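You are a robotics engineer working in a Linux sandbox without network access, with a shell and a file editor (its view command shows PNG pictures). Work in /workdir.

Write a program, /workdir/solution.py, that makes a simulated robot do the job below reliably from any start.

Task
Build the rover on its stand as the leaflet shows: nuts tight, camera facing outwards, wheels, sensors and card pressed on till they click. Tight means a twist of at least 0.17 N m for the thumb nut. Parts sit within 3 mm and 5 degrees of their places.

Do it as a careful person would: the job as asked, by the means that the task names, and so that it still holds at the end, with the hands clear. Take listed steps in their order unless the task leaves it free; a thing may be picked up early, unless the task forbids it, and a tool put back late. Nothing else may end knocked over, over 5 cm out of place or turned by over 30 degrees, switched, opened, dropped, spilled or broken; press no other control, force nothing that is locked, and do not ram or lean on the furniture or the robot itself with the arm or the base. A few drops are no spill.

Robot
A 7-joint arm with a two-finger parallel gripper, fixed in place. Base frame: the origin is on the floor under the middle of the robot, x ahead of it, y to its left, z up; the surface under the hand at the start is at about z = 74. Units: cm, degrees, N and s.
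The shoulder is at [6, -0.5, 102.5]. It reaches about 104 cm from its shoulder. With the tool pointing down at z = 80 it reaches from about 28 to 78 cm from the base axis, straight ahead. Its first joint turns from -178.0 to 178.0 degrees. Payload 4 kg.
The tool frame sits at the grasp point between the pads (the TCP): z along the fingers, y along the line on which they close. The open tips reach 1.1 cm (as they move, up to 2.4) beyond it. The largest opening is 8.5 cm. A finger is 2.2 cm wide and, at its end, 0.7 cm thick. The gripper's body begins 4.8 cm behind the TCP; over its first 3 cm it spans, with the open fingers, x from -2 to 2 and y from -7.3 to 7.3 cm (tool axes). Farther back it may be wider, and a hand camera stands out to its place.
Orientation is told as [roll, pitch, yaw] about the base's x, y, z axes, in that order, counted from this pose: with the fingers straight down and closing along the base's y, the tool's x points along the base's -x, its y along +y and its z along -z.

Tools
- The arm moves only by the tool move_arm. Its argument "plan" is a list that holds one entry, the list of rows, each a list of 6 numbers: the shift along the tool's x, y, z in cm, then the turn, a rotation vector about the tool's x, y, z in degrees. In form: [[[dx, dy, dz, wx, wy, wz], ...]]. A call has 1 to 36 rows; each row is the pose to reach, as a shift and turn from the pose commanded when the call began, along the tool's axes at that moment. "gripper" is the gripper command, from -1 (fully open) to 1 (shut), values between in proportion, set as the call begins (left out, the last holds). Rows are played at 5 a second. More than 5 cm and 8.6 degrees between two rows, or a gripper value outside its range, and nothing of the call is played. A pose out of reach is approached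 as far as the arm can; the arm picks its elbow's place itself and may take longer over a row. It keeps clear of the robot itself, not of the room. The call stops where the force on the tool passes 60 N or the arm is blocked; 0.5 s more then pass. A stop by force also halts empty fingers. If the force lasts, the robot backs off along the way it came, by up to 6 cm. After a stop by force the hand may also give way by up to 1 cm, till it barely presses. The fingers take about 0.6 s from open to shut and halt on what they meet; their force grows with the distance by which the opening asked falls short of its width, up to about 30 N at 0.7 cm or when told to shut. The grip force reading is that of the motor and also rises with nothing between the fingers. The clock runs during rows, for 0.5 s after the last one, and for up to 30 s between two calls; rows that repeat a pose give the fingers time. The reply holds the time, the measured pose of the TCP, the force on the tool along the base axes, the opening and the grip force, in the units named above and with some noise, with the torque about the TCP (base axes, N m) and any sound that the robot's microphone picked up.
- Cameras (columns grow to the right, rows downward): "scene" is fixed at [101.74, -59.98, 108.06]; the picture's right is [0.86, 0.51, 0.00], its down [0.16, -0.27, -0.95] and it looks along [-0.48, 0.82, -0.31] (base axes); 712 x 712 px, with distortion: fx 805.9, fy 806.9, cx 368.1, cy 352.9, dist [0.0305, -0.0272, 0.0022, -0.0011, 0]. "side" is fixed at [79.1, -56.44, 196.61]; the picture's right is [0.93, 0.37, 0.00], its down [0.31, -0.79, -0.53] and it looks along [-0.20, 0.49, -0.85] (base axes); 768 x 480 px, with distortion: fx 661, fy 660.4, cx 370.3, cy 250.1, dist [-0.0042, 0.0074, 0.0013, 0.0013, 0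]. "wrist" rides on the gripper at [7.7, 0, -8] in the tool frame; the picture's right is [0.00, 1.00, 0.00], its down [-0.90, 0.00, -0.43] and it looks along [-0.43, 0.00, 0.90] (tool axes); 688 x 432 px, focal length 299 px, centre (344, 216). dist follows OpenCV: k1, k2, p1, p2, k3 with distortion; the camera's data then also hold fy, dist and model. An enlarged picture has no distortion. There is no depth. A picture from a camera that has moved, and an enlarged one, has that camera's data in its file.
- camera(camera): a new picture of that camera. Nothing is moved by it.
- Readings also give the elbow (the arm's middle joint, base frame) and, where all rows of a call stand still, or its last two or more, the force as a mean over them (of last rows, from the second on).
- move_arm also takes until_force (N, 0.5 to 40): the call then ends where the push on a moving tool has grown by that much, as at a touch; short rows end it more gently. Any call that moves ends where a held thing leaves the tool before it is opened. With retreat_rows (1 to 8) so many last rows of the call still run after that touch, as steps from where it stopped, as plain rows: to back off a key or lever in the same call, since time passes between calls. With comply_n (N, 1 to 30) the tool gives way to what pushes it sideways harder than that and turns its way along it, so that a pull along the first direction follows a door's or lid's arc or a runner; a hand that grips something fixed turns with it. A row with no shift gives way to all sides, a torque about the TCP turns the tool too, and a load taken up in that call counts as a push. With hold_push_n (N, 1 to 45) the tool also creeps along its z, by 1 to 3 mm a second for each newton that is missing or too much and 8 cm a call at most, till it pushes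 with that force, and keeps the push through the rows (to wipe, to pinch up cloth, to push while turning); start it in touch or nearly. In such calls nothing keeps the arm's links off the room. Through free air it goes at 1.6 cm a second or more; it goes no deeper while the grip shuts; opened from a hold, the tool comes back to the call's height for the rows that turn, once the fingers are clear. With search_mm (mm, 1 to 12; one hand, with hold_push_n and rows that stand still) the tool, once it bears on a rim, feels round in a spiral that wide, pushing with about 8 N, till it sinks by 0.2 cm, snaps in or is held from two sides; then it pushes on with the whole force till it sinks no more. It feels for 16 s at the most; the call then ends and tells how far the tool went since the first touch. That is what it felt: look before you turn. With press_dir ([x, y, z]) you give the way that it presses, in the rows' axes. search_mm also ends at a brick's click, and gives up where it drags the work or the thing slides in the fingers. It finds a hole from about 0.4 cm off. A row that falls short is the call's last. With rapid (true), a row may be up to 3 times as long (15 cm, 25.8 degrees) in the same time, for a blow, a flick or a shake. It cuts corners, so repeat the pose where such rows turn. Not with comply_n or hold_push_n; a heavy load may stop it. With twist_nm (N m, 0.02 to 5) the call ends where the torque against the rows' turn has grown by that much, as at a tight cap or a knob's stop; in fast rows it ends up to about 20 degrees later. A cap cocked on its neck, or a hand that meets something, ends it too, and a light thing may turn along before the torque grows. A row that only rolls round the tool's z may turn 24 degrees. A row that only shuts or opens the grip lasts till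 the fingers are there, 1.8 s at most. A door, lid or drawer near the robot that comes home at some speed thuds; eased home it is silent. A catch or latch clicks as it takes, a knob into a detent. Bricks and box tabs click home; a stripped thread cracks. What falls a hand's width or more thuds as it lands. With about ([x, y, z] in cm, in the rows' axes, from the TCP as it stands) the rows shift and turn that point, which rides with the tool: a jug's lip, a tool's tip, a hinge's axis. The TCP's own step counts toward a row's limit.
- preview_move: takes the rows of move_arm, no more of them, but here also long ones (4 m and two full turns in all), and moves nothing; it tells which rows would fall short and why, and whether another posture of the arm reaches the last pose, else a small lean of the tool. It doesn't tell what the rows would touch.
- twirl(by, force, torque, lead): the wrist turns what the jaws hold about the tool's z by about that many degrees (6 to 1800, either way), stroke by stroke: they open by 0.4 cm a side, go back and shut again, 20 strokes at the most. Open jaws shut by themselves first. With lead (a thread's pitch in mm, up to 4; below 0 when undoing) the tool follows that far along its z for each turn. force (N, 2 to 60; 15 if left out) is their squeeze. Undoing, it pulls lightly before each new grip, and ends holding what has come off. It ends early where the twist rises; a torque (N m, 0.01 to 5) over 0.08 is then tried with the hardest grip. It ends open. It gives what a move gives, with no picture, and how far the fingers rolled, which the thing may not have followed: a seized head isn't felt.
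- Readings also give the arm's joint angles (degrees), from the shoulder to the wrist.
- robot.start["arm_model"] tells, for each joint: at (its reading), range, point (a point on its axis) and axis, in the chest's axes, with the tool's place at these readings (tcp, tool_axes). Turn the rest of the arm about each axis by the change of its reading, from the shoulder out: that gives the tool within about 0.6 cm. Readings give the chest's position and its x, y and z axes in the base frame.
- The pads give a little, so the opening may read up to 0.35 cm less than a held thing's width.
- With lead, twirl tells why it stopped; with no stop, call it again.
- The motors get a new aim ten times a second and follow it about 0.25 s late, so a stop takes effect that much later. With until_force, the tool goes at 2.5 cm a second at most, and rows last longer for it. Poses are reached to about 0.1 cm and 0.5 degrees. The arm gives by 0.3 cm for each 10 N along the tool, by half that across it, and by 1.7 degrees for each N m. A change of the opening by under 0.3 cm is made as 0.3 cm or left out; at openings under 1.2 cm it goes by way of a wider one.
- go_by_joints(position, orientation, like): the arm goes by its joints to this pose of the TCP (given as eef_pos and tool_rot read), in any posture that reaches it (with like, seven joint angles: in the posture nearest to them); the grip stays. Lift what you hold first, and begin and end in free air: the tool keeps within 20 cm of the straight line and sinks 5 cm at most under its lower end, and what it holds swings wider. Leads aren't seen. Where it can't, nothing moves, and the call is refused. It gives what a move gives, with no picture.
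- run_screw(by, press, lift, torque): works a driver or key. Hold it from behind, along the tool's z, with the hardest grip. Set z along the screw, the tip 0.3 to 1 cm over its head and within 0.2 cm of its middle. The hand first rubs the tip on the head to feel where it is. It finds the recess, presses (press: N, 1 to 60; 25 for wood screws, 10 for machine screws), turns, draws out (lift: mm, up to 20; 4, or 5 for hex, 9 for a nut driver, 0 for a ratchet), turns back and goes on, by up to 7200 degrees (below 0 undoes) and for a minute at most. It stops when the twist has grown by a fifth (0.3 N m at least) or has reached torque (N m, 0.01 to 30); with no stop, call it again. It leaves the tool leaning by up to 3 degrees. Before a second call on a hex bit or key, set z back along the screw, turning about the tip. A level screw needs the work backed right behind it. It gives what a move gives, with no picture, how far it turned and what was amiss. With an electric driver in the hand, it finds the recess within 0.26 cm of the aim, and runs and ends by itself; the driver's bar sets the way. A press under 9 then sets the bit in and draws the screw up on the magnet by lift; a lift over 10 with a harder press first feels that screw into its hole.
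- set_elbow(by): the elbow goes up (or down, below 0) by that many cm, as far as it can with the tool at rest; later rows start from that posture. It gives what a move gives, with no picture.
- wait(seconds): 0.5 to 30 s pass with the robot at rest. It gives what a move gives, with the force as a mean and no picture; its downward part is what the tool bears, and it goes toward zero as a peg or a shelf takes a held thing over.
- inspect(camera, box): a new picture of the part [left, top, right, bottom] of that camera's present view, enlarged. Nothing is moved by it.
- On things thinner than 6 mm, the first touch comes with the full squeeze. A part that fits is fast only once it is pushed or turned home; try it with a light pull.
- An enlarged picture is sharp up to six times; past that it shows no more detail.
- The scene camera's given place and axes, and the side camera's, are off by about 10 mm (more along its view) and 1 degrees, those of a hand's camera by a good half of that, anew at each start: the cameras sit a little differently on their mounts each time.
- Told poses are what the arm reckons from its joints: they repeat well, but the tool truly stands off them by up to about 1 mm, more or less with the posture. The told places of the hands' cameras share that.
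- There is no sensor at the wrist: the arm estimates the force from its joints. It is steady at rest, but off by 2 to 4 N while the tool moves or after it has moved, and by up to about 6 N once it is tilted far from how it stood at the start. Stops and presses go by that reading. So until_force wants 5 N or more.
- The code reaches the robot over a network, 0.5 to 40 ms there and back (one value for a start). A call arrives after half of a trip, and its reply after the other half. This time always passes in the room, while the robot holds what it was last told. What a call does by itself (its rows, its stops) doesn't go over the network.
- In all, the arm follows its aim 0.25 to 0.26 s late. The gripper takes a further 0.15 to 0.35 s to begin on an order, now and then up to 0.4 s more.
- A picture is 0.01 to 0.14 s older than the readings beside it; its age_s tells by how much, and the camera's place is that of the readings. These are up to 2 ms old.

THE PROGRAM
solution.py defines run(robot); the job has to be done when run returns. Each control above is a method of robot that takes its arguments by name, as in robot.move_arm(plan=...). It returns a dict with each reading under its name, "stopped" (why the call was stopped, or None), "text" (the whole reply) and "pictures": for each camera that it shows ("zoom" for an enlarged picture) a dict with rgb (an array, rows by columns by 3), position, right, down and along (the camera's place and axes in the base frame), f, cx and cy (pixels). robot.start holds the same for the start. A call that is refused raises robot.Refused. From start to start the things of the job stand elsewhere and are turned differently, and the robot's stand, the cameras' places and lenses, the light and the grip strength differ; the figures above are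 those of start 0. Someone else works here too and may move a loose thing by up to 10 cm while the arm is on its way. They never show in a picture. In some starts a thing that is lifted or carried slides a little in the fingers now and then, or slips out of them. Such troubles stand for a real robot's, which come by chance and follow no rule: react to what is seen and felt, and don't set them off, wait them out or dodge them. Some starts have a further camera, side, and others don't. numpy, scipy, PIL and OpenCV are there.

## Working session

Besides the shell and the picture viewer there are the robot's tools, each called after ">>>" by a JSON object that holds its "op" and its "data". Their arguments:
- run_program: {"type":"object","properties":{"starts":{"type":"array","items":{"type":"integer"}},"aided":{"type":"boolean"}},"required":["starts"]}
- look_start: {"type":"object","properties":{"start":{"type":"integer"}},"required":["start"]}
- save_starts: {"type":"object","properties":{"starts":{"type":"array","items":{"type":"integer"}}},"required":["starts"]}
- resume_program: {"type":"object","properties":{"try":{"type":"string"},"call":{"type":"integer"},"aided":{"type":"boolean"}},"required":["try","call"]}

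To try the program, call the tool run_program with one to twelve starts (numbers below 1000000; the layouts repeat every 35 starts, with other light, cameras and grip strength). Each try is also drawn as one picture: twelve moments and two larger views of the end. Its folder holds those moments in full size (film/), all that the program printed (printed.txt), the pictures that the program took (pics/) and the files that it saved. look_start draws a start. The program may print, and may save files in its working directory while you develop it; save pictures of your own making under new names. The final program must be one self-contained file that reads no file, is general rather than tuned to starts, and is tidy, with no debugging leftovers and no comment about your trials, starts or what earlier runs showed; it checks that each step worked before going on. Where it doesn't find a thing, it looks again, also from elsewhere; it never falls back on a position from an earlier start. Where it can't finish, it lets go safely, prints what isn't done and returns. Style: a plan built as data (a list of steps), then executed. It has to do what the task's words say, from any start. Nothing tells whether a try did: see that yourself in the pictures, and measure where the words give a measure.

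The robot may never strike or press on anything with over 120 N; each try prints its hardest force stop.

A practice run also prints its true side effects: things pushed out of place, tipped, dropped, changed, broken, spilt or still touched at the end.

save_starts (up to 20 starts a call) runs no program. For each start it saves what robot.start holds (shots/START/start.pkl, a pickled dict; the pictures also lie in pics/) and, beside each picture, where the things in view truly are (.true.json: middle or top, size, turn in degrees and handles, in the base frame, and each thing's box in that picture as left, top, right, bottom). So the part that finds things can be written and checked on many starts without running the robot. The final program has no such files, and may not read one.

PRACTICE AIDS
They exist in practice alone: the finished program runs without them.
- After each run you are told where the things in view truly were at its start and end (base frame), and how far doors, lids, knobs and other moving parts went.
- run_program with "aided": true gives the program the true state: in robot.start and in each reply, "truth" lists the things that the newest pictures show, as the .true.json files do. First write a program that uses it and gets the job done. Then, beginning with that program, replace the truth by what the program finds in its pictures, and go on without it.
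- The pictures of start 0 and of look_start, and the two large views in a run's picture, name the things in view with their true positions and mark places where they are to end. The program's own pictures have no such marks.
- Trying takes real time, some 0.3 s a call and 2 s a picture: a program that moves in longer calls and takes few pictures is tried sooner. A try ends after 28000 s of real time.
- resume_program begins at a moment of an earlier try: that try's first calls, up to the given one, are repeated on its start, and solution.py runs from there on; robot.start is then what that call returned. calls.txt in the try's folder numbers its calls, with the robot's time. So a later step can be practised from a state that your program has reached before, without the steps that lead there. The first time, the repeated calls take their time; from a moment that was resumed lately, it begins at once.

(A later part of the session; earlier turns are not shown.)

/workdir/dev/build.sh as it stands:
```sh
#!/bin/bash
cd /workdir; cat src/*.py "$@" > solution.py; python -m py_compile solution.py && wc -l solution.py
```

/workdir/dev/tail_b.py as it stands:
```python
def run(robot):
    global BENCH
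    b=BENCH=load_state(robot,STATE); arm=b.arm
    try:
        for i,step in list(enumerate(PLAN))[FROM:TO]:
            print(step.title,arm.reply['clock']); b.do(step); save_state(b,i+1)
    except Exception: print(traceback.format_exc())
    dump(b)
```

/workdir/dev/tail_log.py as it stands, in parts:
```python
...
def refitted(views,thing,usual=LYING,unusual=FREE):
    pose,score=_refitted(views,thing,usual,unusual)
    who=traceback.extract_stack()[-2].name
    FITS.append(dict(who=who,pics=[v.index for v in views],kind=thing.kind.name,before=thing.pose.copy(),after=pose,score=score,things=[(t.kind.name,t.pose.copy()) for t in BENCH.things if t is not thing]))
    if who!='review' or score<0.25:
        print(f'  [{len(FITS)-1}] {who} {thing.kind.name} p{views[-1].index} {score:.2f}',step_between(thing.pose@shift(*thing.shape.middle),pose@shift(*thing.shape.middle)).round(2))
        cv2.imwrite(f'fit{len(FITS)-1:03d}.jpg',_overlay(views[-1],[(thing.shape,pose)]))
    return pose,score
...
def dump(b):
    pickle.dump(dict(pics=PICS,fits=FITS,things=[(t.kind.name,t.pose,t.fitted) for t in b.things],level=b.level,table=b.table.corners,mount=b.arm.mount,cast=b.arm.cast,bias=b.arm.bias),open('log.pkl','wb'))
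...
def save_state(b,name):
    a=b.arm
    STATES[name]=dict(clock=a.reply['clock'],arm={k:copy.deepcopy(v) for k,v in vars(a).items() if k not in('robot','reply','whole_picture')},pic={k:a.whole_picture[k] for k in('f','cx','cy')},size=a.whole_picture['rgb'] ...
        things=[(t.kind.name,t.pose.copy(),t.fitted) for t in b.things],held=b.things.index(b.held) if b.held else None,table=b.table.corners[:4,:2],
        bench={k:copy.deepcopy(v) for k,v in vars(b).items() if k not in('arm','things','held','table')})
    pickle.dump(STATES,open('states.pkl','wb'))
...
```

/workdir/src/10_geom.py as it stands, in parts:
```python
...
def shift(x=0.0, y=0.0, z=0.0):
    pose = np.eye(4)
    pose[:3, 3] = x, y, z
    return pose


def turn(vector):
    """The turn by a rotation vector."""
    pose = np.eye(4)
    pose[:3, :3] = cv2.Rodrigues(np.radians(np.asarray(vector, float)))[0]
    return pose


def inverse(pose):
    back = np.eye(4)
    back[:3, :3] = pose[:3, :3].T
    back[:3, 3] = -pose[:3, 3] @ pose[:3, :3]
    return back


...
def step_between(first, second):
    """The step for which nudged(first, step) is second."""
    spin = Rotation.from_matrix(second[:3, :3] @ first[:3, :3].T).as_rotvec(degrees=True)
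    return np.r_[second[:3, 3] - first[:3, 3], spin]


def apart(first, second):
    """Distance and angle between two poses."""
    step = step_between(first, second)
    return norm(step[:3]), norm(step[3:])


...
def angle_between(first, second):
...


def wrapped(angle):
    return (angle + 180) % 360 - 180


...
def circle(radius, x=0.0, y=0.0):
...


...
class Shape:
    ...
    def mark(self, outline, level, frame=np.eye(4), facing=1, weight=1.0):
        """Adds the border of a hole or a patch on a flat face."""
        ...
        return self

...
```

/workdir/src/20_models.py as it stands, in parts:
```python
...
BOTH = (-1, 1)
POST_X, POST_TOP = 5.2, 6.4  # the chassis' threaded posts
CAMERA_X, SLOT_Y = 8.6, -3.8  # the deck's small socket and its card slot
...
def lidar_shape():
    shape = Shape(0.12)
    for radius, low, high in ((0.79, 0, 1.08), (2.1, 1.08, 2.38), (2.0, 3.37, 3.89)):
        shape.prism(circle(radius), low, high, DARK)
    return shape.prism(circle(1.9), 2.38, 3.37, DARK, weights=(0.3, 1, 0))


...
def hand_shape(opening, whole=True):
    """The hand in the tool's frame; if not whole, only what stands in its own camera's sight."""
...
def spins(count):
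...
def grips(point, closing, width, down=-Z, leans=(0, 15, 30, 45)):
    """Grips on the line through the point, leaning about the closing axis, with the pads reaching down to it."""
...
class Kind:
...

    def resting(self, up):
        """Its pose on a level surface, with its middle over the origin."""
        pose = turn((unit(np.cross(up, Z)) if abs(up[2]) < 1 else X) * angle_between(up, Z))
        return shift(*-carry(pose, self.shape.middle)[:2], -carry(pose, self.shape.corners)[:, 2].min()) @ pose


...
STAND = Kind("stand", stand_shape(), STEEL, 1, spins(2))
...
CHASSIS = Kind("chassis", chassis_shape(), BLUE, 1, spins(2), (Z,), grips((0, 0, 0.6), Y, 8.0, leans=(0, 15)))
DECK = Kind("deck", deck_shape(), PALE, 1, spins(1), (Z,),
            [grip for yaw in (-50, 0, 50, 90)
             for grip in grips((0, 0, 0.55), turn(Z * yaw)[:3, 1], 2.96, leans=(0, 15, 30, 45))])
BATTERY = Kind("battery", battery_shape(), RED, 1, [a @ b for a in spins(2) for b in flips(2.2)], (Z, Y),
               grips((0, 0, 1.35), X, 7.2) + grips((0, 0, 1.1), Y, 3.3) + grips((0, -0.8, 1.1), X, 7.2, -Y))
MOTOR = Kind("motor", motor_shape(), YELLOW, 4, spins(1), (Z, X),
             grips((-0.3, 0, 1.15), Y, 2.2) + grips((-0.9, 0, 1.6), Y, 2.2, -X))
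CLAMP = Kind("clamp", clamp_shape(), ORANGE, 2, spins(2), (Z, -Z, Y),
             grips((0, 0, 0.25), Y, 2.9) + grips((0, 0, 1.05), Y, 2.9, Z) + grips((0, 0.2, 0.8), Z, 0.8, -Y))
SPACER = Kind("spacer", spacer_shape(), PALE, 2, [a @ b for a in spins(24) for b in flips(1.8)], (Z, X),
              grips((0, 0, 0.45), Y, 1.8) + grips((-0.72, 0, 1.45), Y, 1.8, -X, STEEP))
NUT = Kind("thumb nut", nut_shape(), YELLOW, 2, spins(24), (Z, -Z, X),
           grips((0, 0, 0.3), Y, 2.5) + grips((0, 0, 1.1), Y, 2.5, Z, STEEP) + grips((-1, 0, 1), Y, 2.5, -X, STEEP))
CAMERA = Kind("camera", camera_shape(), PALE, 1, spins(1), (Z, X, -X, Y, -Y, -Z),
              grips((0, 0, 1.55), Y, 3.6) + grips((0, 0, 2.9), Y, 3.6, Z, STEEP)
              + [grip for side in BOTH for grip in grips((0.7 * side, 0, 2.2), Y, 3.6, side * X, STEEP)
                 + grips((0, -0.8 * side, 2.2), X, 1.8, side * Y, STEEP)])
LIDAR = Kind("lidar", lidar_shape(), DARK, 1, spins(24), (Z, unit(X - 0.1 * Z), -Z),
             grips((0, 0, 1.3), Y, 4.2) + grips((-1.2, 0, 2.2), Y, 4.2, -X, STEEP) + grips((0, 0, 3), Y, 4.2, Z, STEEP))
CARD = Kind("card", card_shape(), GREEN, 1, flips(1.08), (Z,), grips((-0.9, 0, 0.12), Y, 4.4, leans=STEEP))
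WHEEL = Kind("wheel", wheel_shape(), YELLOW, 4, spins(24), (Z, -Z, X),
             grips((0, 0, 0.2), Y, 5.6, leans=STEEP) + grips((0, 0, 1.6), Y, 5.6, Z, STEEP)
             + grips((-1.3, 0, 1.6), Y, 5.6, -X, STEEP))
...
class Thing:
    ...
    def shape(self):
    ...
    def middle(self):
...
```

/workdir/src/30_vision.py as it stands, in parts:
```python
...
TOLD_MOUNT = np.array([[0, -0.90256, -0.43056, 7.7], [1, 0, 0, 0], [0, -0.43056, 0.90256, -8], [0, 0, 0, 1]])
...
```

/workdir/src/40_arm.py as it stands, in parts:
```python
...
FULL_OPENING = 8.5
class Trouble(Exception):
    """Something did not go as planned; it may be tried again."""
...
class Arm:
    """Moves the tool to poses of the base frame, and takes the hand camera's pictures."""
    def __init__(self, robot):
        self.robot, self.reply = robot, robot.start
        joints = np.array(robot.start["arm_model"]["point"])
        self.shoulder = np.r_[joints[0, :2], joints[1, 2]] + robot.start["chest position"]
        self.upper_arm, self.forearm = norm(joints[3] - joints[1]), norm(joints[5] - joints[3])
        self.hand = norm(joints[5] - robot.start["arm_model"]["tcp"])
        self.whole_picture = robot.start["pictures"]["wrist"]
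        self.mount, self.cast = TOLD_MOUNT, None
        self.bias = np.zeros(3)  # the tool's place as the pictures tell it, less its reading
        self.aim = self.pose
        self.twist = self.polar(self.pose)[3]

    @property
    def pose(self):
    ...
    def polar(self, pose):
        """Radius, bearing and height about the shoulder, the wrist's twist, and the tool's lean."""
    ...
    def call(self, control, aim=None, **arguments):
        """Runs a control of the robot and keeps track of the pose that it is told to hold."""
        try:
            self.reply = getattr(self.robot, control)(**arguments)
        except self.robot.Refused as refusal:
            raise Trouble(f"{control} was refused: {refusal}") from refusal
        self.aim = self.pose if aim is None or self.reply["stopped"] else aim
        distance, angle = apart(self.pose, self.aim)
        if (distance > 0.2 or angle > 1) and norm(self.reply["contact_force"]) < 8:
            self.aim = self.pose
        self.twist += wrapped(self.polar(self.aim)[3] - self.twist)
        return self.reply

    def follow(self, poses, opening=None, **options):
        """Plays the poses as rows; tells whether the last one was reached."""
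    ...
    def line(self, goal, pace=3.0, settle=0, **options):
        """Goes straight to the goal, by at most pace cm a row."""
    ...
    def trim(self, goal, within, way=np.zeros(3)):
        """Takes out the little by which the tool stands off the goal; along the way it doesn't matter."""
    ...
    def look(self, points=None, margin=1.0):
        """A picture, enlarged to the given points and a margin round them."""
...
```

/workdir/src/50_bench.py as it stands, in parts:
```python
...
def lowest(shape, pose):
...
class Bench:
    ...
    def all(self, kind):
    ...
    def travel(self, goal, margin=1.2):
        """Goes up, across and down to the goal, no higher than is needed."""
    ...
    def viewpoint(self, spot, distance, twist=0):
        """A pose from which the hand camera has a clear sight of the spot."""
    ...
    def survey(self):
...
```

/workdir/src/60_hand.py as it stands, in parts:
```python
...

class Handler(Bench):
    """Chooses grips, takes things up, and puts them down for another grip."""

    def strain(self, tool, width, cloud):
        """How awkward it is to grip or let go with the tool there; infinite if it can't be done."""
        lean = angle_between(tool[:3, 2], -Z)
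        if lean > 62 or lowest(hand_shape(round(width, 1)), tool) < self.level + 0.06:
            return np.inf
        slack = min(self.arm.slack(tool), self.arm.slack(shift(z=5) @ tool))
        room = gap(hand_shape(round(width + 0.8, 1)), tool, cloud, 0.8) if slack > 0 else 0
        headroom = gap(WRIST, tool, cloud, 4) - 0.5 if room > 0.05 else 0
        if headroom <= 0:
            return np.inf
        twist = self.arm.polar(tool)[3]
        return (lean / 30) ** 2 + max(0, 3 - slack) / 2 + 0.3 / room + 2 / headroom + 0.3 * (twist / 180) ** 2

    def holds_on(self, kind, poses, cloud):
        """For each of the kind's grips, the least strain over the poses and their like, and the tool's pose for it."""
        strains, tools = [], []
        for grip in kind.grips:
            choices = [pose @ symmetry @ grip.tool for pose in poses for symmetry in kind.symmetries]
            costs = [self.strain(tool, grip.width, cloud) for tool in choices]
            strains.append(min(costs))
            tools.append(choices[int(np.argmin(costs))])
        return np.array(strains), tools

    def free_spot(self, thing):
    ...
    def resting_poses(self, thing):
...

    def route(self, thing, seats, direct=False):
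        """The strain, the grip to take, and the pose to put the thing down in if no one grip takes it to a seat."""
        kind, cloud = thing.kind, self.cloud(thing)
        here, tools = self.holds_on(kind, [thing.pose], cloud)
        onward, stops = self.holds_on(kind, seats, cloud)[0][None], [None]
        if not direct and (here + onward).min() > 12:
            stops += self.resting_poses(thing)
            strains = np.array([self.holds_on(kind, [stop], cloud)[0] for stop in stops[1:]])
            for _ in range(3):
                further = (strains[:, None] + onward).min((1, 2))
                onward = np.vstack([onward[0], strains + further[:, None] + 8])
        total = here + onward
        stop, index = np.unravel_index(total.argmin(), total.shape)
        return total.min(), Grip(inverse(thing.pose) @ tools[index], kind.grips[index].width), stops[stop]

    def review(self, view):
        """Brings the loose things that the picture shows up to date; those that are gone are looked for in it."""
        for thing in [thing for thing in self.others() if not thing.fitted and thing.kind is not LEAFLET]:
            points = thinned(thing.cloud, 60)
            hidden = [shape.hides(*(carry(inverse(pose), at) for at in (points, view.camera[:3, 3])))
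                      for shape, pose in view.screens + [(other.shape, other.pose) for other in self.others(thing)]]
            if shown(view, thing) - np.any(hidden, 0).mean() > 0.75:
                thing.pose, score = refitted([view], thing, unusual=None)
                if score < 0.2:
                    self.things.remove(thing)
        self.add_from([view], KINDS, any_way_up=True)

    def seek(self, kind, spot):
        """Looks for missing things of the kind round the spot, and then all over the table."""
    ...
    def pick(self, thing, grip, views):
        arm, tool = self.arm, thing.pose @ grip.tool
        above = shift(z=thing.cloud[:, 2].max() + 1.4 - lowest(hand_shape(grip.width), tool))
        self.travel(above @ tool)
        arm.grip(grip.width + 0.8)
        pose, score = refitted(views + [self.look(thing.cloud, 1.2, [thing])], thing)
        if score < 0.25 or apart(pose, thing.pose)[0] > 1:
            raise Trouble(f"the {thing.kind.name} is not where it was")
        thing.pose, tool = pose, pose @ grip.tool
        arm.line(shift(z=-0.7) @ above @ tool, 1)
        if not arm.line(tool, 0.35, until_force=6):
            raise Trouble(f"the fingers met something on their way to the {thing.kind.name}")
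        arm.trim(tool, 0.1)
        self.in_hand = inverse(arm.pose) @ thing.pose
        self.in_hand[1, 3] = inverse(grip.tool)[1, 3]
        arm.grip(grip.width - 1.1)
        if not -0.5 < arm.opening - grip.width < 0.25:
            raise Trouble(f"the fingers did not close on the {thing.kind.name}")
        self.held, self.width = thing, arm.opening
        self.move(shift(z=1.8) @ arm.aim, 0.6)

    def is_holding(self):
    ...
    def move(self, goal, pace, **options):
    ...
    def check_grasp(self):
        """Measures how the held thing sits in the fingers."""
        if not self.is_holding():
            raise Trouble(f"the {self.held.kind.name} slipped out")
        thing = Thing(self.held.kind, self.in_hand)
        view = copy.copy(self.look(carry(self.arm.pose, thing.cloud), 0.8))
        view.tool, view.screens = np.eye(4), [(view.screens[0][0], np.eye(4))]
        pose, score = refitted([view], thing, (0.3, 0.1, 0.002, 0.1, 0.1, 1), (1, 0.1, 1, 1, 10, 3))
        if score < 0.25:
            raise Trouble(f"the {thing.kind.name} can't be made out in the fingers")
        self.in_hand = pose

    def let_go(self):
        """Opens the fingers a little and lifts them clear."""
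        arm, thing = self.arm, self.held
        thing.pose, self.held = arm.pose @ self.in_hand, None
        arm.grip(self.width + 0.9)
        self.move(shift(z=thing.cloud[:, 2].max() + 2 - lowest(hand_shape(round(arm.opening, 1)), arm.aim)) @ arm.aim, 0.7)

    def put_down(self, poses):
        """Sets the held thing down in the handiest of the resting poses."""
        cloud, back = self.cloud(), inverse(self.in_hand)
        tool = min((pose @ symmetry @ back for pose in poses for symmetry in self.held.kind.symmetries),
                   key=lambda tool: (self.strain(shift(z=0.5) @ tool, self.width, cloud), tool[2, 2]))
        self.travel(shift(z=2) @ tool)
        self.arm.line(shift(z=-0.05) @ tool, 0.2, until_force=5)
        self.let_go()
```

View /tmp/a.png

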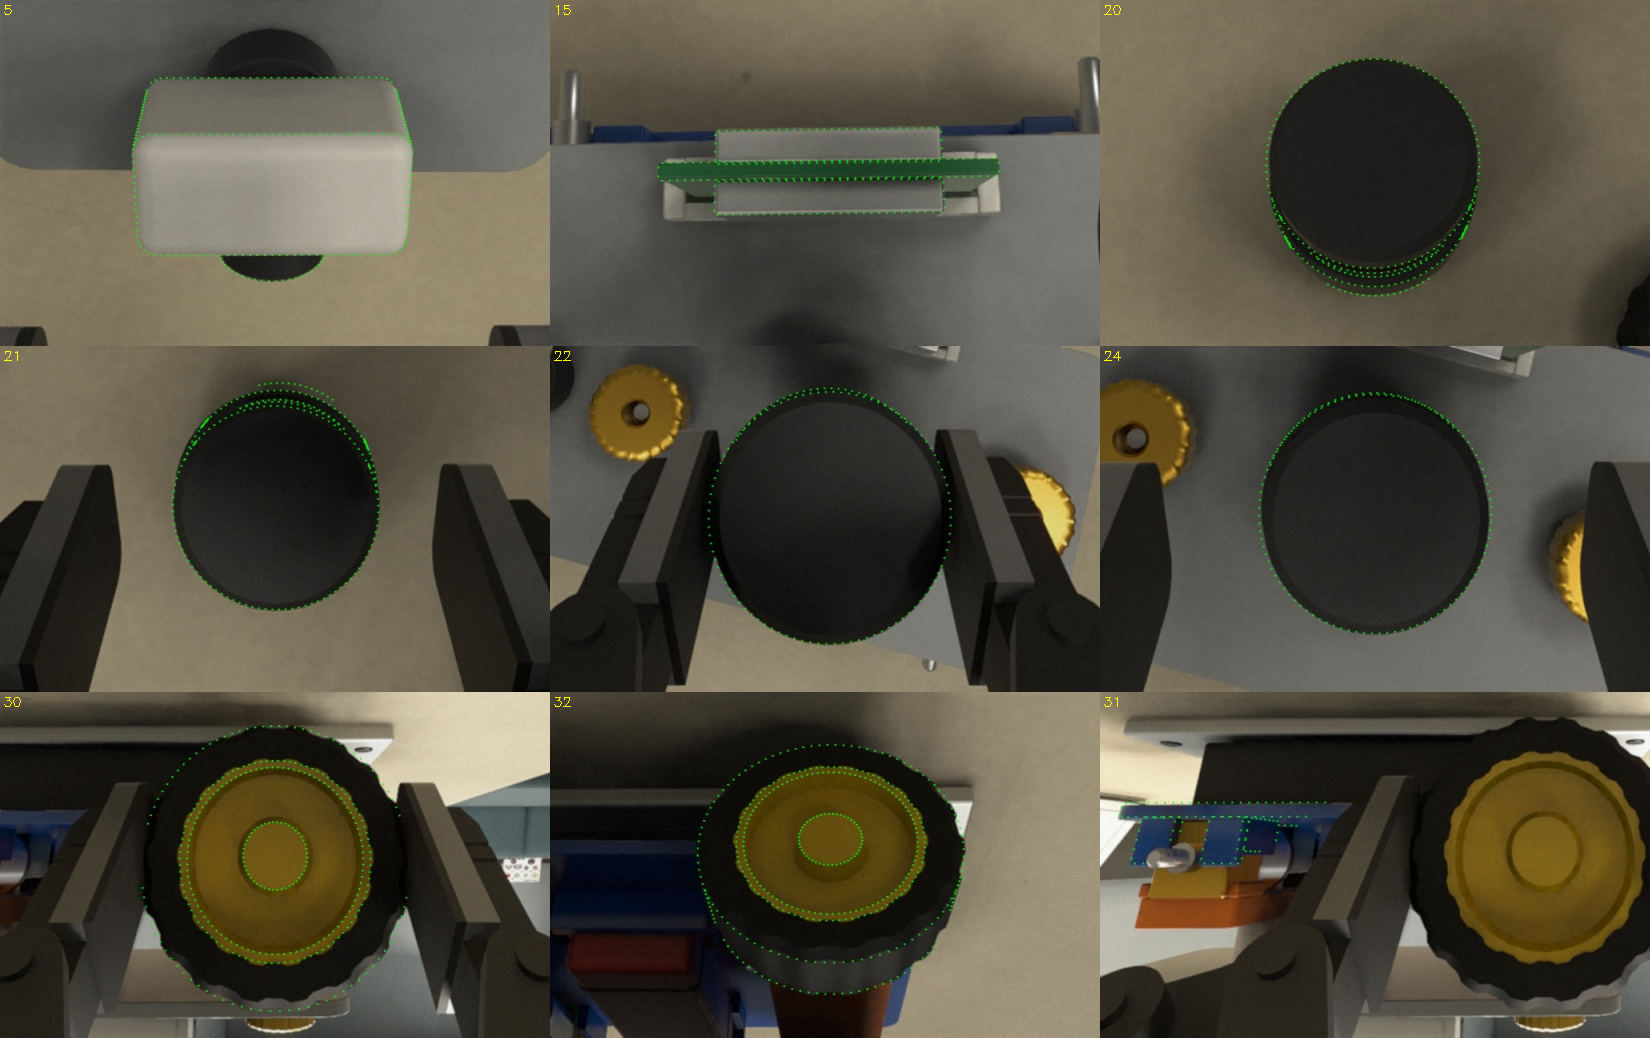

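```bash
cd /workdir; python - <<'EOF'
p='src/20_models.py'; s=open(p).read()
s=s.replace("(2.0, 3.37, 3.89)):","(2.08, 3.37, 3.8)):").replace("DARK, weights=(0.3, 1, 0))\n","DARK, weights=(0.3, 1, 0)).mark(circle(1.88), 3.9, weight=0.5)\n")
open(p,'w').write(s)
p='src/40_arm.py'; s=open(p).read()
s=s.replace("""        self.aim = self.pose
        self.twist = self.polar(self.pose)[3]
""","""        self.aim = self.pose
        self.twist = self.polar(self.pose)[3]
        self.clicks = 0
""")
s=s.replace("""        self.twist += wrapped(self.polar(self.aim)[3] - self.twist)
""","""        self.twist += wrapped(self.polar(self.aim)[3] - self.twist)
        self.clicks += any(sound in str(self.reply.get("heard")) for sound in ("snap", "click"))
""")
open(p,'w').write(s)

p='src/60_hand.py'; s=open(p).read()
s=s.replace('''    def holds_on(self, kind, poses, cloud):
        """For each of the kind's grips, the least strain over the poses and their like, and the tool's pose for it."""
        strains, tools = [], []
        for grip in kind.grips:
            choices = [pose @ symmetry @ grip.tool for pose in poses for symmetry in kind.symmetries]
            costs = [self.strain(tool, grip.width, cloud) for tool in choices]
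            strains.append(min(costs))
            tools.append(choices[int(np.argmin(costs))])
        return np.array(strains), tools
''','''    def strains(self, kind, poses, cloud, steepest=STEEPEST):
        """The strain for each pose (rows) and each of the kind's grips (columns)."""
        return np.array([[self.strain(pose @ grip.tool, grip.width, cloud, steepest) for grip in kind.grips]
                         for pose in poses])
''')
s=s.replace("def strain(self, tool, width, cloud):","def strain(self, tool, width, cloud, steepest=STEEPEST):").replace("if lean > 62 or","if lean > steepest or")
s=s.replace("class Handler(Bench):","STEEPEST = 62  # the most that the tool leans\n\n\nclass Handler(Bench):")
old=s[s.index("    def route("):s.index("    def review(")]
s=s.replace(old,'''    def route(self, thing, at_goal):
        """The grip to take, and the pose to put the thing down in if no one grip takes it to its goal.

        at_goal holds the strain of each grip there. The thing's pose becomes that of its like for which the grip is meant.
        """
        kind, cloud = thing.kind, self.cloud(thing)
        here = self.strains(kind, kind.alike(thing.pose), cloud)
        onward, stops = at_goal[None], [None]
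        if (here + at_goal).min() > 12:
            stops += self.resting_poses(thing)
            strains = np.array([self.strains(kind, kind.alike(stop), cloud).min(0) for stop in stops[1:]])
            for _ in range(3):
                further = (strains[:, None] + onward).min((1, 2))
                onward = np.vstack([at_goal, strains + further[:, None] + 8])
        total = here[:, None] + onward
        if np.isinf(total.min()):
            raise Trouble(f"the {kind.name} can't be gripped where it lies")
        like, stop, grip = np.unravel_index(total.argmin(), total.shape)
        thing.pose = kind.alike(thing.pose)[like]
        return kind.grips[grip], stops[stop]

''')
s=s.replace('''        if not -0.5 < arm.opening - grip.width < 0.25:
''','''        if not -0.5 < arm.opening - grip.width < 0.25:
            arm.grip(grip.width + 0.8)
''')
old=s[s.index("    def let_go("):s.index("    def put_down(")]
s=s.replace(old,'''    def let_go(self):
        self.held.pose, self.held = self.arm.pose @ self.in_hand, None
        self.arm.grip(self.width + 0.9)

    def lift_off(self, thing):
        """Lifts the open fingers clear of the thing."""
        rise = thing.cloud[:, 2].max() + 2 - lowest(hand_shape(round(self.arm.opening, 1)), self.arm.aim)
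        self.move(shift(z=rise) @ self.arm.aim, 0.7)

''')
s=s.replace('''        cloud, back = self.cloud(), inverse(self.in_hand)
        tool = min((pose @ symmetry @ back for pose in poses for symmetry in self.held.kind.symmetries),
                   key=lambda tool: (self.strain(shift(z=0.5) @ tool, self.width, cloud), tool[2, 2]))
        self.travel(shift(z=2) @ tool)
        self.arm.line(shift(z=-0.05) @ tool, 0.2, until_force=5)
        self.let_go()
''','''        thing, cloud, back = self.held, self.cloud(), inverse(self.in_hand)
        pose = min((like for pose in poses for like in thing.kind.alike(pose)),
                   key=lambda pose: (self.strain(shift(z=0.5) @ pose @ back, self.width, cloud), (pose @ back)[2, 2]))
        self.travel(shift(z=2) @ pose @ back)
        doubt = 0.05 if self.check_grasp() else 1
        self.move(shift(z=0.4 + doubt) @ pose @ inverse(self.in_hand), 0.5)
        self.arm.line(shift(z=-doubt) @ pose @ inverse(self.in_hand), 0.15, until_force=5)
        self.let_go()
        self.lift_off(thing)

    def take(self, thing, at_goal):
        """Looks at the thing and takes it up; tells whether it is now held in a grip that suits its goal."""
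        self.travel(self.viewpoint(thing.middle, 8 + thing.shape.radius))
        self.arm.grip(FULL_OPENING)
        self.review(self.look())
        if thing not in self.things:
            self.seek(thing.kind, thing.middle)
            return False
        view = self.look(thing.cloud, 1.2, [thing])
        thing.pose = refitted([view], thing)[0]
        grip, stop = self.route(thing, at_goal)
        self.pick(thing, grip, [view])
        if stop is not None:
            self.put_down([stop])
        return stop is None

    def empty_hand(self):
        """Sets down what the hand still holds; a thing that has left it is forgotten."""
        if self.is_holding():
            self.put_down(self.resting_poses(self.held))
        elif self.held:
            self.things.remove(self.held)
            self.let_go()
''')
s=s.replace('''        """Measures how the held thing sits in the fingers."""''','''        """Measures how the held thing sits in the fingers; tells whether it could be made out."""''')
s=s.replace('''        if score < 0.25:
            raise Trouble(f"the {thing.kind.name} can't be made out in the fingers")
        self.in_hand = pose
''','''        if score > 0.25:
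            self.in_hand = pose
        return score > 0.25
''')
open(p,'w').write(s)
p='src/20_models.py'; s=open(p).read()
s=s.replace('''    def resting(self, up):''','''    def alike(self, pose):
        """The poses in which it looks the same."""
        return [pose @ symmetry for symmetry in self.symmetries]

    def resting(self, up):''')
open(p,'w').write(s)
EOF
cat > src/70_steps.py <<'EOF'

# ---------------------------------------------------------------- fitting the parts

NUT_STROKE = 90  # a wider one would take the fingers against the camera's socket
NUT_TORQUE = 0.33  # N m: well over the 0.17 asked for, as the wrist's reading is rough
NUT_PITCH = 1  # mm


@dataclass
class Step:
    title: str
    action: str  # the method of Fitter that takes the part home
    kind: Kind
    base: Kind  # the part in whose frame the seats are told
    seats: list  # poses that are all right
    stroke: float  # how far before its seat the part enters
    way: tuple = (0, 0, -1)  # the direction in which it goes home, in the base's frame
    steepest: float = STEEPEST


class Fitter(Handler):
    """Carries out the steps of the plan."""

    def seats(self, step):
        return [self.all(step.base)[0].pose @ seat for seat in step.seats]

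    def fetch(self, step):
        """Takes up a loose part for the step, the nearest to the stand first, in a grip with which it can be fitted."""
        stand = self.all(STAND)[0]
        for _ in range(6):
            loose = [thing for thing in self.all(step.kind) if not thing.fitted]
            if not loose:
                raise Trouble(f"no {step.kind.name} was found")
            thing = min(loose, key=lambda thing: stand.distance(thing.middle[None] * (1, 1, 0) + self.level * Z)[0])
            if self.take(thing, self.strains(step.kind, self.seats(step), self.cloud(thing), step.steepest).min(0)):
                return
        raise Trouble(f"the {step.kind.name} could not be taken up")

    def line_up(self, step):
        """Brings the held part to just before its seat; gives the tool's pose with the part home, and the way there."""
        arm, base, cloud = self.arm, self.all(step.base)[0], self.cloud()
        strains = [self.strain(seat @ inverse(self.in_hand), self.width - 0.1, cloud) for seat in self.seats(step)]
        if np.isinf(min(strains)):
            raise Trouble(f"the {step.kind.name} sits badly in the fingers")
        seat, way = step.seats[int(np.argmin(strains))], base.pose[:3, :3] @ step.way
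        self.travel(shift(*-way * (step.stroke + 1.4)) @ base.pose @ seat @ inverse(self.in_hand))
        if not self.check_grasp():
            raise Trouble(f"the {step.kind.name} can't be made out in the fingers")
        view = self.look(base.cloud, 0.5, [base])
        seen, score = refitted([view], base, (0.1, 0.1, 0.03, 0.02, 0.02, 0.3), None)
        if score < 0.2 or apart(seen, base.pose)[0] > 0.35:
            seen = base.pose
        home = seen @ seat @ inverse(self.in_hand)
        before = shift(*-way * (step.stroke + 0.25)) @ home
        self.move(before, 0.4, until_force=6)
        arm.trim(before, 0.04, way)
        return home, way

    def shortfall(self, home, way):
        return (home[:3, 3] - self.arm.pose[:3, 3]) @ way

    def lay(self, step, home, way):
        self.arm.line(shift(*way * 0.1) @ home, 0.2, until_force=7)
        return self.shortfall(home, way) < 0.25

    def press(self, step, home, way):
        arm, clicks = self.arm, self.arm.clicks
        arm.line(shift(*way * 0.1) @ home, 0.15, until_force=7)
        for force in (28, 38):
            if self.shortfall(home, way) < step.stroke - 0.25 and self.is_holding():
                arm.line(shift(*way * force / 10) @ arm.aim, force / 190, until_force=force)
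            if arm.clicks > clicks:
                return True
        return False

    def screw(self, step, home, way):
        arm, seat = self.arm, home @ self.in_hand
        arm.line(home, 0.1, until_force=5)
        on_thread = shift(z=self.shortfall(home, way) - 0.08) @ seat
        arm.follow([on_thread @ turn(Z * -angle) @ inverse(self.in_hand) for angle in range(0, NUT_STROKE, 6)],
                   twist_nm=0.4)
        if not self.is_holding():
            return False
        self.let_go()
        upright = min((seat @ grip.tool for grip in NUT.grips if grip.tool[2, 2] < -0.999),
                      key=lambda tool: apart(tool, home)[1])
        for _ in range(45):
            self.move(upright, 1)
            if arm.call("twirl", by=NUT_STROKE, force=20, torque=NUT_TORQUE, lead=NUT_PITCH)["stopped"]:
                break
        if "torque" not in str(arm.reply["stopped"]):
            raise Trouble("the nut does not get tight")
        return True

    def mount(self, step):
        thing = self.held
        for _ in range(4):
            home, way = self.line_up(step)
            if getattr(self, step.action)(step, home, way):
                break
            self.move(shift(*-way * (step.stroke + 1.4 - self.shortfall(home, way))) @ self.arm.aim, 0.4)
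        else:
            raise Trouble(f"the {step.kind.name} does not go home")
        if self.held:
            self.let_go()
        self.lift_off(thing)
        self.verify(step, thing)

    def verify(self, step, thing):
        """Looks whether the part sits in its seat; in doubt, from other sides too."""
        seat = min(self.seats(step), key=lambda seat: apart(seat, thing.pose)[1])
        thing.pose, views = seat, []
        self.move(shift(z=0.6 * thing.shape.radius) @ self.arm.aim, 2, settle=1)
        for twist in (None, 60, -60):
            if twist is not None:
                self.travel(self.viewpoint(thing.middle, 6 + thing.shape.radius, twist))
            views.append(self.look(thing.cloud, 1, [thing]))
            pose, score = refitted(views, thing)
            distance, angle = apart(*(at @ shift(*thing.shape.middle) for at in (pose, seat)))
            if score > 0.2 and distance < 0.3 and angle < 5:
                thing.pose, thing.fitted = pose, True
                return
        thing.pose = pose
        raise Trouble(f"the {step.kind.name} does not sit in its place")

    def do(self, step):
        for _ in range(5):
            try:
                spot = self.arm.pose[:3, 3] * (1, 1, 0) + self.level * Z
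                self.empty_hand()
                self.seek(step.kind, spot)
                self.fetch(step)
                return self.mount(step)
            except Trouble as trouble:
                print(f"{step.title}: {trouble}")
        raise Trouble("it failed again and again")


CORNERS = list(itertools.product(BOTH, BOTH))
PLAN = [
    Step("chassis on the stand's pins", "lay", CHASSIS, STAND, CHASSIS.alike(shift(z=2.98)), 0.65),
    Step("battery in its bay", "lay", BATTERY, CHASSIS, BATTERY.alike(shift(z=0.4) @ turn(Z * 90)), 1.2),
    *(Step("motor in its pocket", "lay", MOTOR, CHASSIS,
           [shift(end * POST_X, side * 4.13, 0.4) @ turn(Z * side * 90)], 1.3) for end, side in CORNERS),
    *(Step("clamp over its post", "lay", CLAMP, CHASSIS,
           CLAMP.alike(shift(end * POST_X, 0, 2.2) @ turn(Z * 90)), 3.8) for end in BOTH),
    *(Step("spacer over its post", "lay", SPACER, CHASSIS,
           SPACER.alike(shift(end * POST_X, 0, 3.4)), 3.0) for end in BOTH),
    Step("deck over the posts", "lay", DECK, CHASSIS, [shift(z=5.2) @ spin for spin in spins(2)], 1.2),
    *(Step("thumb nut tight on its post", "screw", NUT, DECK,
           [shift(end * POST_X, 0, 0.4) @ turn(Z * NUT_STROKE / 2) @ spin for spin in spins(2)], 0.8, steepest=5)
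      for end in BOTH),
    Step("camera in its socket, facing outwards", "press", CAMERA, DECK, [shift(CAMERA_X, 0, 0.45)], 1.15),
    Step("card in its slot", "press", CARD, DECK,
         CARD.alike(shift(0, SLOT_Y, 2.5) @ turn(Z * 90) @ turn(Y * 90) @ shift(z=-0.54)), 0.9),
    Step("lidar in its socket", "press", LIDAR, DECK, LIDAR.alike(shift(z=0.52)), 1.1),
    *(Step("wheel on its shaft", "press", WHEEL, CHASSIS,
           WHEEL.alike(shift(end * POST_X, side * 5.5, 1.5) @ turn(X * side * -90)), 1.1, (0, -side, 0))
      for end, side in CORNERS),
]
EOF
cat >> dev/tail_log.py <<'EOF'
def _wrap(name):
    f=getattr(Fitter,name)
    def g(self,step,home,way):
        c=self.arm.clicks; r=f(self,step,home,way)
        print('   ',name,r,'short',round(self.shortfall(home,way),2),'clicks',self.arm.clicks-c,'t',self.arm.reply['clock'],'lean',round(angle_between(home[:3,2],-Z)))
        return r
    setattr(Fitter,name,g)
for _n in ('lay','press','screw'): _wrap(_n)
import builtins
LOG=open('log.txt','w')
def print(*a,file=None,**k):
    builtins.print(*a,file=file or LOG,flush=True)
    if file is None and not str(a[0]).startswith(' '): builtins.print(*[str(x)[-400:] for x in a])
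EOF
cat > dev/tail_a.py <<'EOF'
def run(robot):
    global BENCH
    arm=Arm(robot); b=BENCH=Fitter(arm); t=time.time()
    try:
        b.survey(); save_state(b,0)
        print(' ',step_between(TOLD_MOUNT,arm.mount),round(b.level,3),' '.join(f'{t.kind.name[:3]}{t.score:.2f}' for t in b.things))
        for i,step in enumerate(PLAN):
            print(' ==',i,step.title,arm.reply['clock']); b.do(step); save_state(b,i+1)
        print('ALL DONE',round(time.time()-t))
    except Trouble as e: print('FAILED',e)
    except Exception: print(traceback.format_exc())
    dump(b)
EOF
sed -i "s/print(step.title,arm/print(' ==',i,step.title,arm/" dev/tail_b.py
bash dev/build.sh dev/tail_log.py dev/tail_a.py; df -h /workdir | tail -1; du -sh runs/010_start38
```

```text
1516 solution.py
/dev/vda        252G  2.2G   79G   3% /
86M	runs/010_start38
```

>>> {"op": "run_program", "data": {"starts": [35,36,37,39,40,41]}}

```text
start 35: the program ran to its end; ended at 544 s after 395 calls; force stops 0; side effects: none; picture: runs/021_start35/film.png
truly, at the start (base frame, cm): rover chassis middle [31.7, 33.5, 77.2], turned -69.0 degrees; gear motor middle [44.4, 9.6, 75.1], turned -52.0 degrees; gear motor middle [65.1, -4.5, 75.1], turned -32.0 degrees; gear motor middle [51.0, 3.1, 75.1], turned -41.0 degrees; gear motor middle [65.9, 9.4, 75.1], turned -65.0 degrees; battery pack middle [14.5, 30.8, 75.1], turned 135.0 degrees; motor clamp middle [56.1, 37.2, 74.6], turned -163.0 degrees; deck spacer middle [60.4, 5.3, 74.9], turned -71.0 degrees; motor clamp middle [44.0, 45.9, 74.6], turned 19.0 degrees; deck spacer middle [71.3, -21.7, 74.9], turned -93.0 degrees; rover deck middle [22.9, 55.8, 74.8], turned 170.0 degrees; rover wheel middle [60.3, 17.8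, 74.9], turned -136.0 degrees; rover wheel middle [72.1, -0.6, 74.9], turned -45.0 degrees; rover wheel middle [87.1, 1.8, 74.9], turned -168.0 degrees; rover wheel middle [83.9, -10.7, 74.9], turned 77.0 degrees; thumb nut middle [38.4, 21.7, 74.6], turned 150.0 degrees
truly, at the end (base frame, cm): rover chassis middle [46.5, 22.5, 80.2], turned -45.0 degrees; gear motor middle [45.5, 16.2, 78.5], turned -55.0 degrees; gear motor middle [47.5, 28.8, 78.5], turned -179.0 degrees; gear motor middle [40.1, 21.5, 78.5], turned 144.0 degrees; gear motor middle [52.8, 23.4, 78.5], turned -76.0 degrees; battery pack middle [46.5, 22.5, 78.5], turned 135.0 degrees; motor clamp middle [42.8, 18.8, 79.8], turned -45.0 degrees; deck spacer middle [42.8, 18.8, 81.3], turned -53.0 degrees; motor clamp middle [50.2, 26.2, 79.8], turned -45.0 degrees; deck spacer middle [50.1, 26.1, 81.3], turned -65.0 degrees; rover deck middle [45.5, 21.5, 83.0], turned 135.0 degrees; rover wheel middle [60.3, 17.8, 74.9], turned -136.0 degrees; rover wheel middle [72.1, -0.6, 74.9], turned -45.0 degrees; rover wheel middle [87.1, 1.8, 74.9], turned -168.0 degrees; rover wheel middle [83.9, -10.7, 74.9], turned 77.0 degrees; thumb nut middle [38.4, 21.7, 74.6], turned 150.0 degrees
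motor in its pocket: the fingers did not close on the motor
spacer over its post: the spacer does not go home
thumb nut tight on its post: the thumb nut can't be gripped where it lies
thumb nut tight on its post: the thumb nut can't be gripped where it lies
thumb nut tight on its post: the thumb nut can't be gripped where it lies
thumb nut tight on its post: the thumb nut can't be gripped where it lies
thumb nut tight on its post: the thumb nut can't be gripped where it lies
FAILED it failed again and again

start 36: the program ran to its end; ended at 416 s after 297 calls; force stops 0; side effects: none; picture: runs/021_start36/film.png
truly, at the start (base frame, cm): rover chassis middle [26.7, 35.5, 77.2], turned -176.0 degrees; gear motor middle [55.5, 20.4, 75.1], turned -35.0 degrees; gear motor middle [61.2, 11.6, 75.1], turned -14.0 degrees; gear motor middle [48.3, 13.5, 75.1], turned -61.0 degrees; gear motor middle [52.4, 2.0, 75.1], turned -66.0 degrees; battery pack middle [15.1, 48.9, 75.1], turned -167.0 degrees; motor clamp middle [39.5, 47.5, 74.6], turned -30.0 degrees; deck spacer middle [58.5, -5.8, 74.9], turned 136.0 degrees; motor clamp middle [62.1, 37.2, 74.6], turned 28.0 degrees; deck spacer middle [84.1, 0.6, 74.9], turned 97.0 degrees; rover deck middle [39.3, 69.9, 74.8], turned 102.0 degrees; rover wheel middle [77.3, 4.3, 74.9], turned 134.0 degrees; rover wheel middle [74.8, -10.2, 74.9], turned 171.0 degrees; rover wheel middle [64.1, 2.4, 74.9], turned -121.0 degrees; rover wheel middle [90.0, 7.9, 74.9], turned 161.0 degrees; thumb nut middle [37.1, 18.5, 74.6], turned 57.0 degrees
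truly, at the end (base frame, cm): rover chassis middle [46.6, 29.6, 80.2], turned 135.0 degrees; gear motor middle [40.2, 28.5, 78.5], turned 134.0 degrees; gear motor middle [52.9, 30.6, 78.5], turned -45.0 degrees; gear motor middle [45.6, 23.2, 78.5], turned -44.0 degrees; gear motor middle [47.6, 35.9, 78.5], turned 135.0 degrees; battery pack middle [46.5, 29.6, 78.5], turned 135.0 degrees; motor clamp middle [50.3, 33.2, 79.8], turned -45.0 degrees; deck spacer middle [58.5, -5.8, 74.9], turned 136.0 degrees; motor clamp middle [42.8, 25.9, 79.8], turned -45.0 degrees; deck spacer middle [84.1, 0.6, 74.9], turned 97.0 degrees; rover deck middle [39.3, 69.9, 74.8], turned 102.0 degrees; rover wheel middle [77.3, 4.3, 74.9], turned 134.0 degrees; rover wheel middle [74.8, -10.2, 74.9], turned 171.0 degrees; rover wheel middle [64.1, 2.4, 74.9], turned -121.0 degrees; rover wheel middle [90.0, 7.9, 74.9], turned 161.0 degrees; thumb nut middle [37.1, 18.5, 74.6], turned 57.0 degrees
spacer over its post: the fingers met something on their way to the spacer
spacer over its post: the fingers did not close on the spacer
spacer over its post: the spacer can't be gripped where it lies
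spacer over its post: the spacer can't be gripped where it lies
spacer over its post: the spacer can't be gripped where it lies
FAILED it failed again and again

start 37: the program ran to its end; ended at 303 s after 214 calls; force stops 0; side effects: none; picture: runs/021_start37/film.png
truly, at the start (base frame, cm): rover chassis middle [38.2, 35.9, 77.2], turned -107.0 degrees; gear motor middle [54.4, 7.0, 75.1], turned -67.0 degrees; gear motor middle [63.1, 0.5, 75.1], turned -66.0 degrees; gear motor middle [62.4, 19.6, 75.1], turned -41.0 degrees; gear motor middle [62.1, 9.4, 75.1], turned -45.0 degrees; battery pack middle [21.0, 60.9, 75.1], turned -15.0 degrees; motor clamp middle [52.0, 51.7, 74.6], turned 151.0 degrees; deck spacer middle [73.1, 21.5, 74.9], turned 97.0 degrees; motor clamp middle [58.0, 40.7, 74.6], turned 6.0 degrees; deck spacer middle [78.8, 4.3, 74.9], turned -13.0 degrees; rover deck middle [32.6, 56.4, 74.8], turned -37.0 degrees; rover wheel middle [47.5, 13.4, 74.9], turned -106.0 degrees; rover wheel middle [78.1, -9.7, 74.9], turned -113.0 degrees; rover wheel middle [87.6, 0.8, 74.9], turned -157.0 degrees; rover wheel middle [86.3, 22.7, 74.9], turned -47.0 degrees; thumb nut middle [67.0, 24.8, 74.6], turned 96.0 degrees
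truly, at the end (base frame, cm): rover chassis middle [53.6, 29.6, 80.2], turned -45.0 degrees; gear motor middle [60.0, 30.5, 78.5], turned -45.0 degrees; gear motor middle [52.6, 23.2, 78.5], turned -55.0 degrees; gear motor middle [54.6, 35.9, 78.5], turned 135.0 degrees; gear motor middle [47.2, 28.5, 78.5], turned 135.0 degrees; battery pack middle [53.6, 29.6, 78.5], turned -45.0 degrees; motor clamp middle [52.0, 51.7, 74.6], turned 151.0 degrees; deck spacer middle [73.1, 21.5, 74.9], turned 97.0 degrees; motor clamp middle [58.0, 40.7, 74.6], turned 6.0 degrees; deck spacer middle [78.8, 4.3, 74.9], turned -13.0 degrees; rover deck middle [32.6, 56.4, 74.8], turned -37.0 degrees; rover wheel middle [47.5, 13.4, 74.9], turned -106.0 degrees; rover wheel middle [78.1, -9.7, 74.9], turned -113.0 degrees; rover wheel middle [87.6, 0.8, 74.9], turned -157.0 degrees; rover wheel middle [86.3, 22.7, 74.9], turned -47.0 degrees; thumb nut middle [67.0, 24.8, 74.6], turned 96.0 degrees
clamp over its post: the clamp can't be gripped where it lies
clamp over its post: the clamp can't be gripped where it lies
clamp over its post: the clamp can't be gripped where it lies
clamp over its post: the clamp can't be gripped where it lies
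clamp over its post: the clamp can't be gripped where it lies
FAILED it failed again and again

start 39: the program ran to its end; ended at 1143 s after 547 calls; force stops 0; side effects: rv chassis is still touched; picture: runs/021_start39/film.png
truly, at the start (base frame, cm): rover chassis middle [34.6, 38.5, 77.2], turned -19.0 degrees; gear motor middle [69.3, 10.6, 75.1], turned -79.0 degrees; gear motor middle [52.5, 9.1, 75.1], turned -28.0 degrees; gear motor middle [60.7, 14.5, 75.1], turned -50.0 degrees; gear motor middle [66.7, 3.1, 75.1], turned -60.0 degrees; battery pack middle [57.1, 59.3, 75.1], turned -142.0 degrees; motor clamp middle [46.9, 55.5, 74.6], turned -11.0 degrees; deck spacer middle [41.1, 29.3, 74.9], turned -68.0 degrees; motor clamp middle [51.7, 45.4, 74.6], turned 32.0 degrees; deck spacer middle [65.1, 18.6, 74.9], turned 2.0 degrees; rover deck middle [21.6, 59.4, 74.8], turned -66.0 degrees; rover wheel middle [93.3, 13.0, 74.9], turned 127.0 degrees; rover wheel middle [79.8, -13.8, 74.9], turned -89.0 degrees; rover wheel middle [60.5, 24.1, 74.9], turned -44.0 degrees; rover wheel middle [74.3, -4.3, 74.9], turned 144.0 degrees; thumb nut middle [68.3, 36.6, 74.6], turned -92.0 degrees
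truly, at the end (base frame, cm): rover chassis middle [53.6, 29.6, 80.2], turned -45.0 degrees; gear motor middle [54.6, 35.9, 78.5], turned -145.0 degrees; gear motor middle [52.5, 23.2, 78.5], turned -102.0 degrees; gear motor middle [47.3, 28.5, 78.5], turned -99.0 degrees; gear motor middle [60.0, 30.5, 78.5], turned -134.0 degrees; battery pack middle [53.5, 29.6, 78.5], turned 135.0 degrees; motor clamp middle [57.3, 33.2, 79.8], turned -45.0 degrees; deck spacer middle [49.9, 25.9, 81.3], turned -68.0 degrees; motor clamp middle [49.9, 25.9, 79.8], turned -45.0 degrees; deck spacer middle [57.3, 33.2, 81.2], turned 2.0 degrees; rover deck middle [54.6, 30.5, 82.9], turned -45.0 degrees; rover wheel middle [93.3, 13.0, 74.9], turned 127.0 degrees; rover wheel middle [79.8, -13.8, 74.9], turned -89.0 degrees; rover wheel middle [60.5, 24.1, 74.9], turned -44.0 degrees; rover wheel middle [74.3, -4.3, 74.9], turned 144.0 degrees; thumb nut middle [49.9, 25.9, 83.2], turned -165.0 degrees
motor in its pocket: the fingers did not close on the motor
spacer over its post: the spacer is not where it was
camera in its socket, facing outwards: the fingers met something on their way to the camera
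camera in its socket, facing outwards: the fingers met something on their way to the camera
camera in its socket, facing outwards: the fingers met something on their way to the camera
camera in its socket, facing outwards: the fingers met something on their way to the camera
camera in its socket, facing outwards: the fingers met something on their way to the camera
FAILED it failed again and again

start 40: the program ran to its end; ended at 384 s after 277 calls; force stops 0; side effects: none; picture: runs/021_start40/film.png
truly, at the start (base frame, cm): rover chassis middle [26.5, 32.2, 77.2], turned 158.0 degrees; gear motor middle [39.5, 7.7, 75.1], turned -52.0 degrees; gear motor middle [50.9, 14.2, 75.1], turned -26.0 degrees; gear motor middle [55.0, 19.2, 75.1], turned -56.0 degrees; gear motor middle [61.8, 12.4, 75.1], turned -53.0 degrees; battery pack middle [8.6, 41.6, 75.1], turned 131.0 degrees; motor clamp middle [37.3, 46.6, 74.6], turned 177.0 degrees; deck spacer middle [46.6, 19.5, 74.9], turned 49.0 degrees; motor clamp middle [47.1, 52.6, 74.6], turned 134.0 degrees; deck spacer middle [69.5, 20.6, 74.9], turned -59.0 degrees; rover deck middle [27.2, 57.6, 74.8], turned 160.0 degrees; rover wheel middle [59.1, 0.7, 74.9], turned -71.0 degrees; rover wheel middle [76.2, -6.3, 74.9], turned -83.0 degrees; rover wheel middle [66.0, 27.9, 74.9], turned 143.0 degrees; rover wheel middle [78.2, 20.8, 74.9], turned 153.0 degrees; thumb nut middle [56.5, 26.6, 74.6], turned 72.0 degrees
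truly, at the end (base frame, cm): rover chassis middle [43.0, 26.0, 80.2], turned 135.0 degrees; gear motor middle [42.0, 19.7, 78.5], turned -47.0 degrees; gear motor middle [49.4, 27.0, 78.5], turned -41.0 degrees; gear motor middle [36.6, 25.0, 78.5], turned 137.0 degrees; gear motor middle [44.0, 32.4, 78.5], turned 130.0 degrees; battery pack middle [43.0, 26.0, 78.5], turned 135.0 degrees; motor clamp middle [46.6, 29.7, 79.8], turned 135.0 degrees; deck spacer middle [46.6, 19.5, 74.9], turned 49.0 degrees; motor clamp middle [39.3, 22.3, 79.8], turned -45.0 degrees; deck spacer middle [69.5, 20.6, 74.9], turned -59.0 degrees; rover deck middle [27.2, 57.6, 74.8], turned 160.0 degrees; rover wheel middle [59.1, 0.7, 74.9], turned -71.0 degrees; rover wheel middle [76.2, -6.3, 74.9], turned -83.0 degrees; rover wheel middle [66.0, 27.9, 74.9], turned 143.0 degrees; rover wheel middle [78.2, 20.8, 74.9], turned 153.0 degrees; thumb nut middle [56.5, 26.6, 74.6], turned 72.0 degrees
spacer over its post: the spacer can't be gripped where it lies
spacer over its post: the spacer can't be gripped where it lies
spacer over its post: the spacer can't be gripped where it lies
spacer over its post: the spacer can't be gripped where it lies
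spacer over its post: the spacer can't be gripped where it lies
FAILED it failed again and again

start 41: the program ran to its end; ended at 1492 s after 698 calls; force stops 0; side effects: none; picture: runs/021_start41/film.png
truly, at the start (base frame, cm): rover chassis middle [27.0, 27.8, 77.2], turned -176.0 degrees; gear motor middle [55.6, 8.7, 75.1], turned -66.0 degrees; gear motor middle [46.8, 0.6, 75.1], turned -41.0 degrees; gear motor middle [46.7, 7.2, 75.1], turned -53.0 degrees; gear motor middle [58.6, 15.4, 75.1], turned -63.0 degrees; battery pack middle [40.2, 56.3, 75.1], turned 179.0 degrees; motor clamp middle [63.1, 31.1, 74.6], turned 45.0 degrees; deck spacer middle [34.7, 15.1, 74.9], turned 113.0 degrees; motor clamp middle [56.1, 38.6, 74.6], turned 78.0 degrees; deck spacer middle [51.3, 14.4, 74.9], turned -112.0 degrees; rover deck middle [16.7, 57.5, 74.8], turned -54.0 degrees; rover wheel middle [56.8, -4.6, 74.9], turned -29.0 degrees; rover wheel middle [76.2, -16.2, 74.9], turned 75.0 degrees; rover wheel middle [75.6, 21.5, 74.9], turned 79.0 degrees; rover wheel middle [72.4, -7.1, 74.9], turned 26.0 degrees; thumb nut middle [38.3, 42.5, 74.6], turned -112.0 degrees
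truly, at the end (base frame, cm): rover chassis middle [43.0, 26.0, 80.2], turned 134.0 degrees; gear motor middle [44.1, 32.3, 78.5], turned -143.0 degrees; gear motor middle [49.3, 26.9, 78.5], turned -133.0 degrees; gear motor middle [41.9, 19.7, 78.5], turned -173.0 degrees; gear motor middle [36.7, 25.1, 78.5], turned -178.0 degrees; battery pack middle [42.9, 26.0, 78.5], turned 134.0 degrees; motor clamp middle [39.3, 22.4, 79.8], turned 134.0 degrees; deck spacer middle [39.3, 22.4, 81.3], turned 172.0 degrees; motor clamp middle [46.7, 29.6, 79.8], turned -46.0 degrees; deck spacer middle [46.7, 29.7, 81.2], turned -99.0 degrees; rover deck middle [44.0, 27.0, 82.9], turned -45.0 degrees; rover wheel middle [34.8, 27.0, 78.5], turned -136.0 degrees; rover wheel middle [42.2, 34.2, 78.5], turned -135.0 degrees; rover wheel middle [43.8, 17.8, 78.5], turned 44.0 degrees; rover wheel middle [51.2, 25.0, 78.5], turned 43.0 degrees; thumb nut middle [39.3, 22.4, 83.2], turned -9.0 degrees
clamp over its post: the fingers did not close on the clamp
ALL DONE 3456
```

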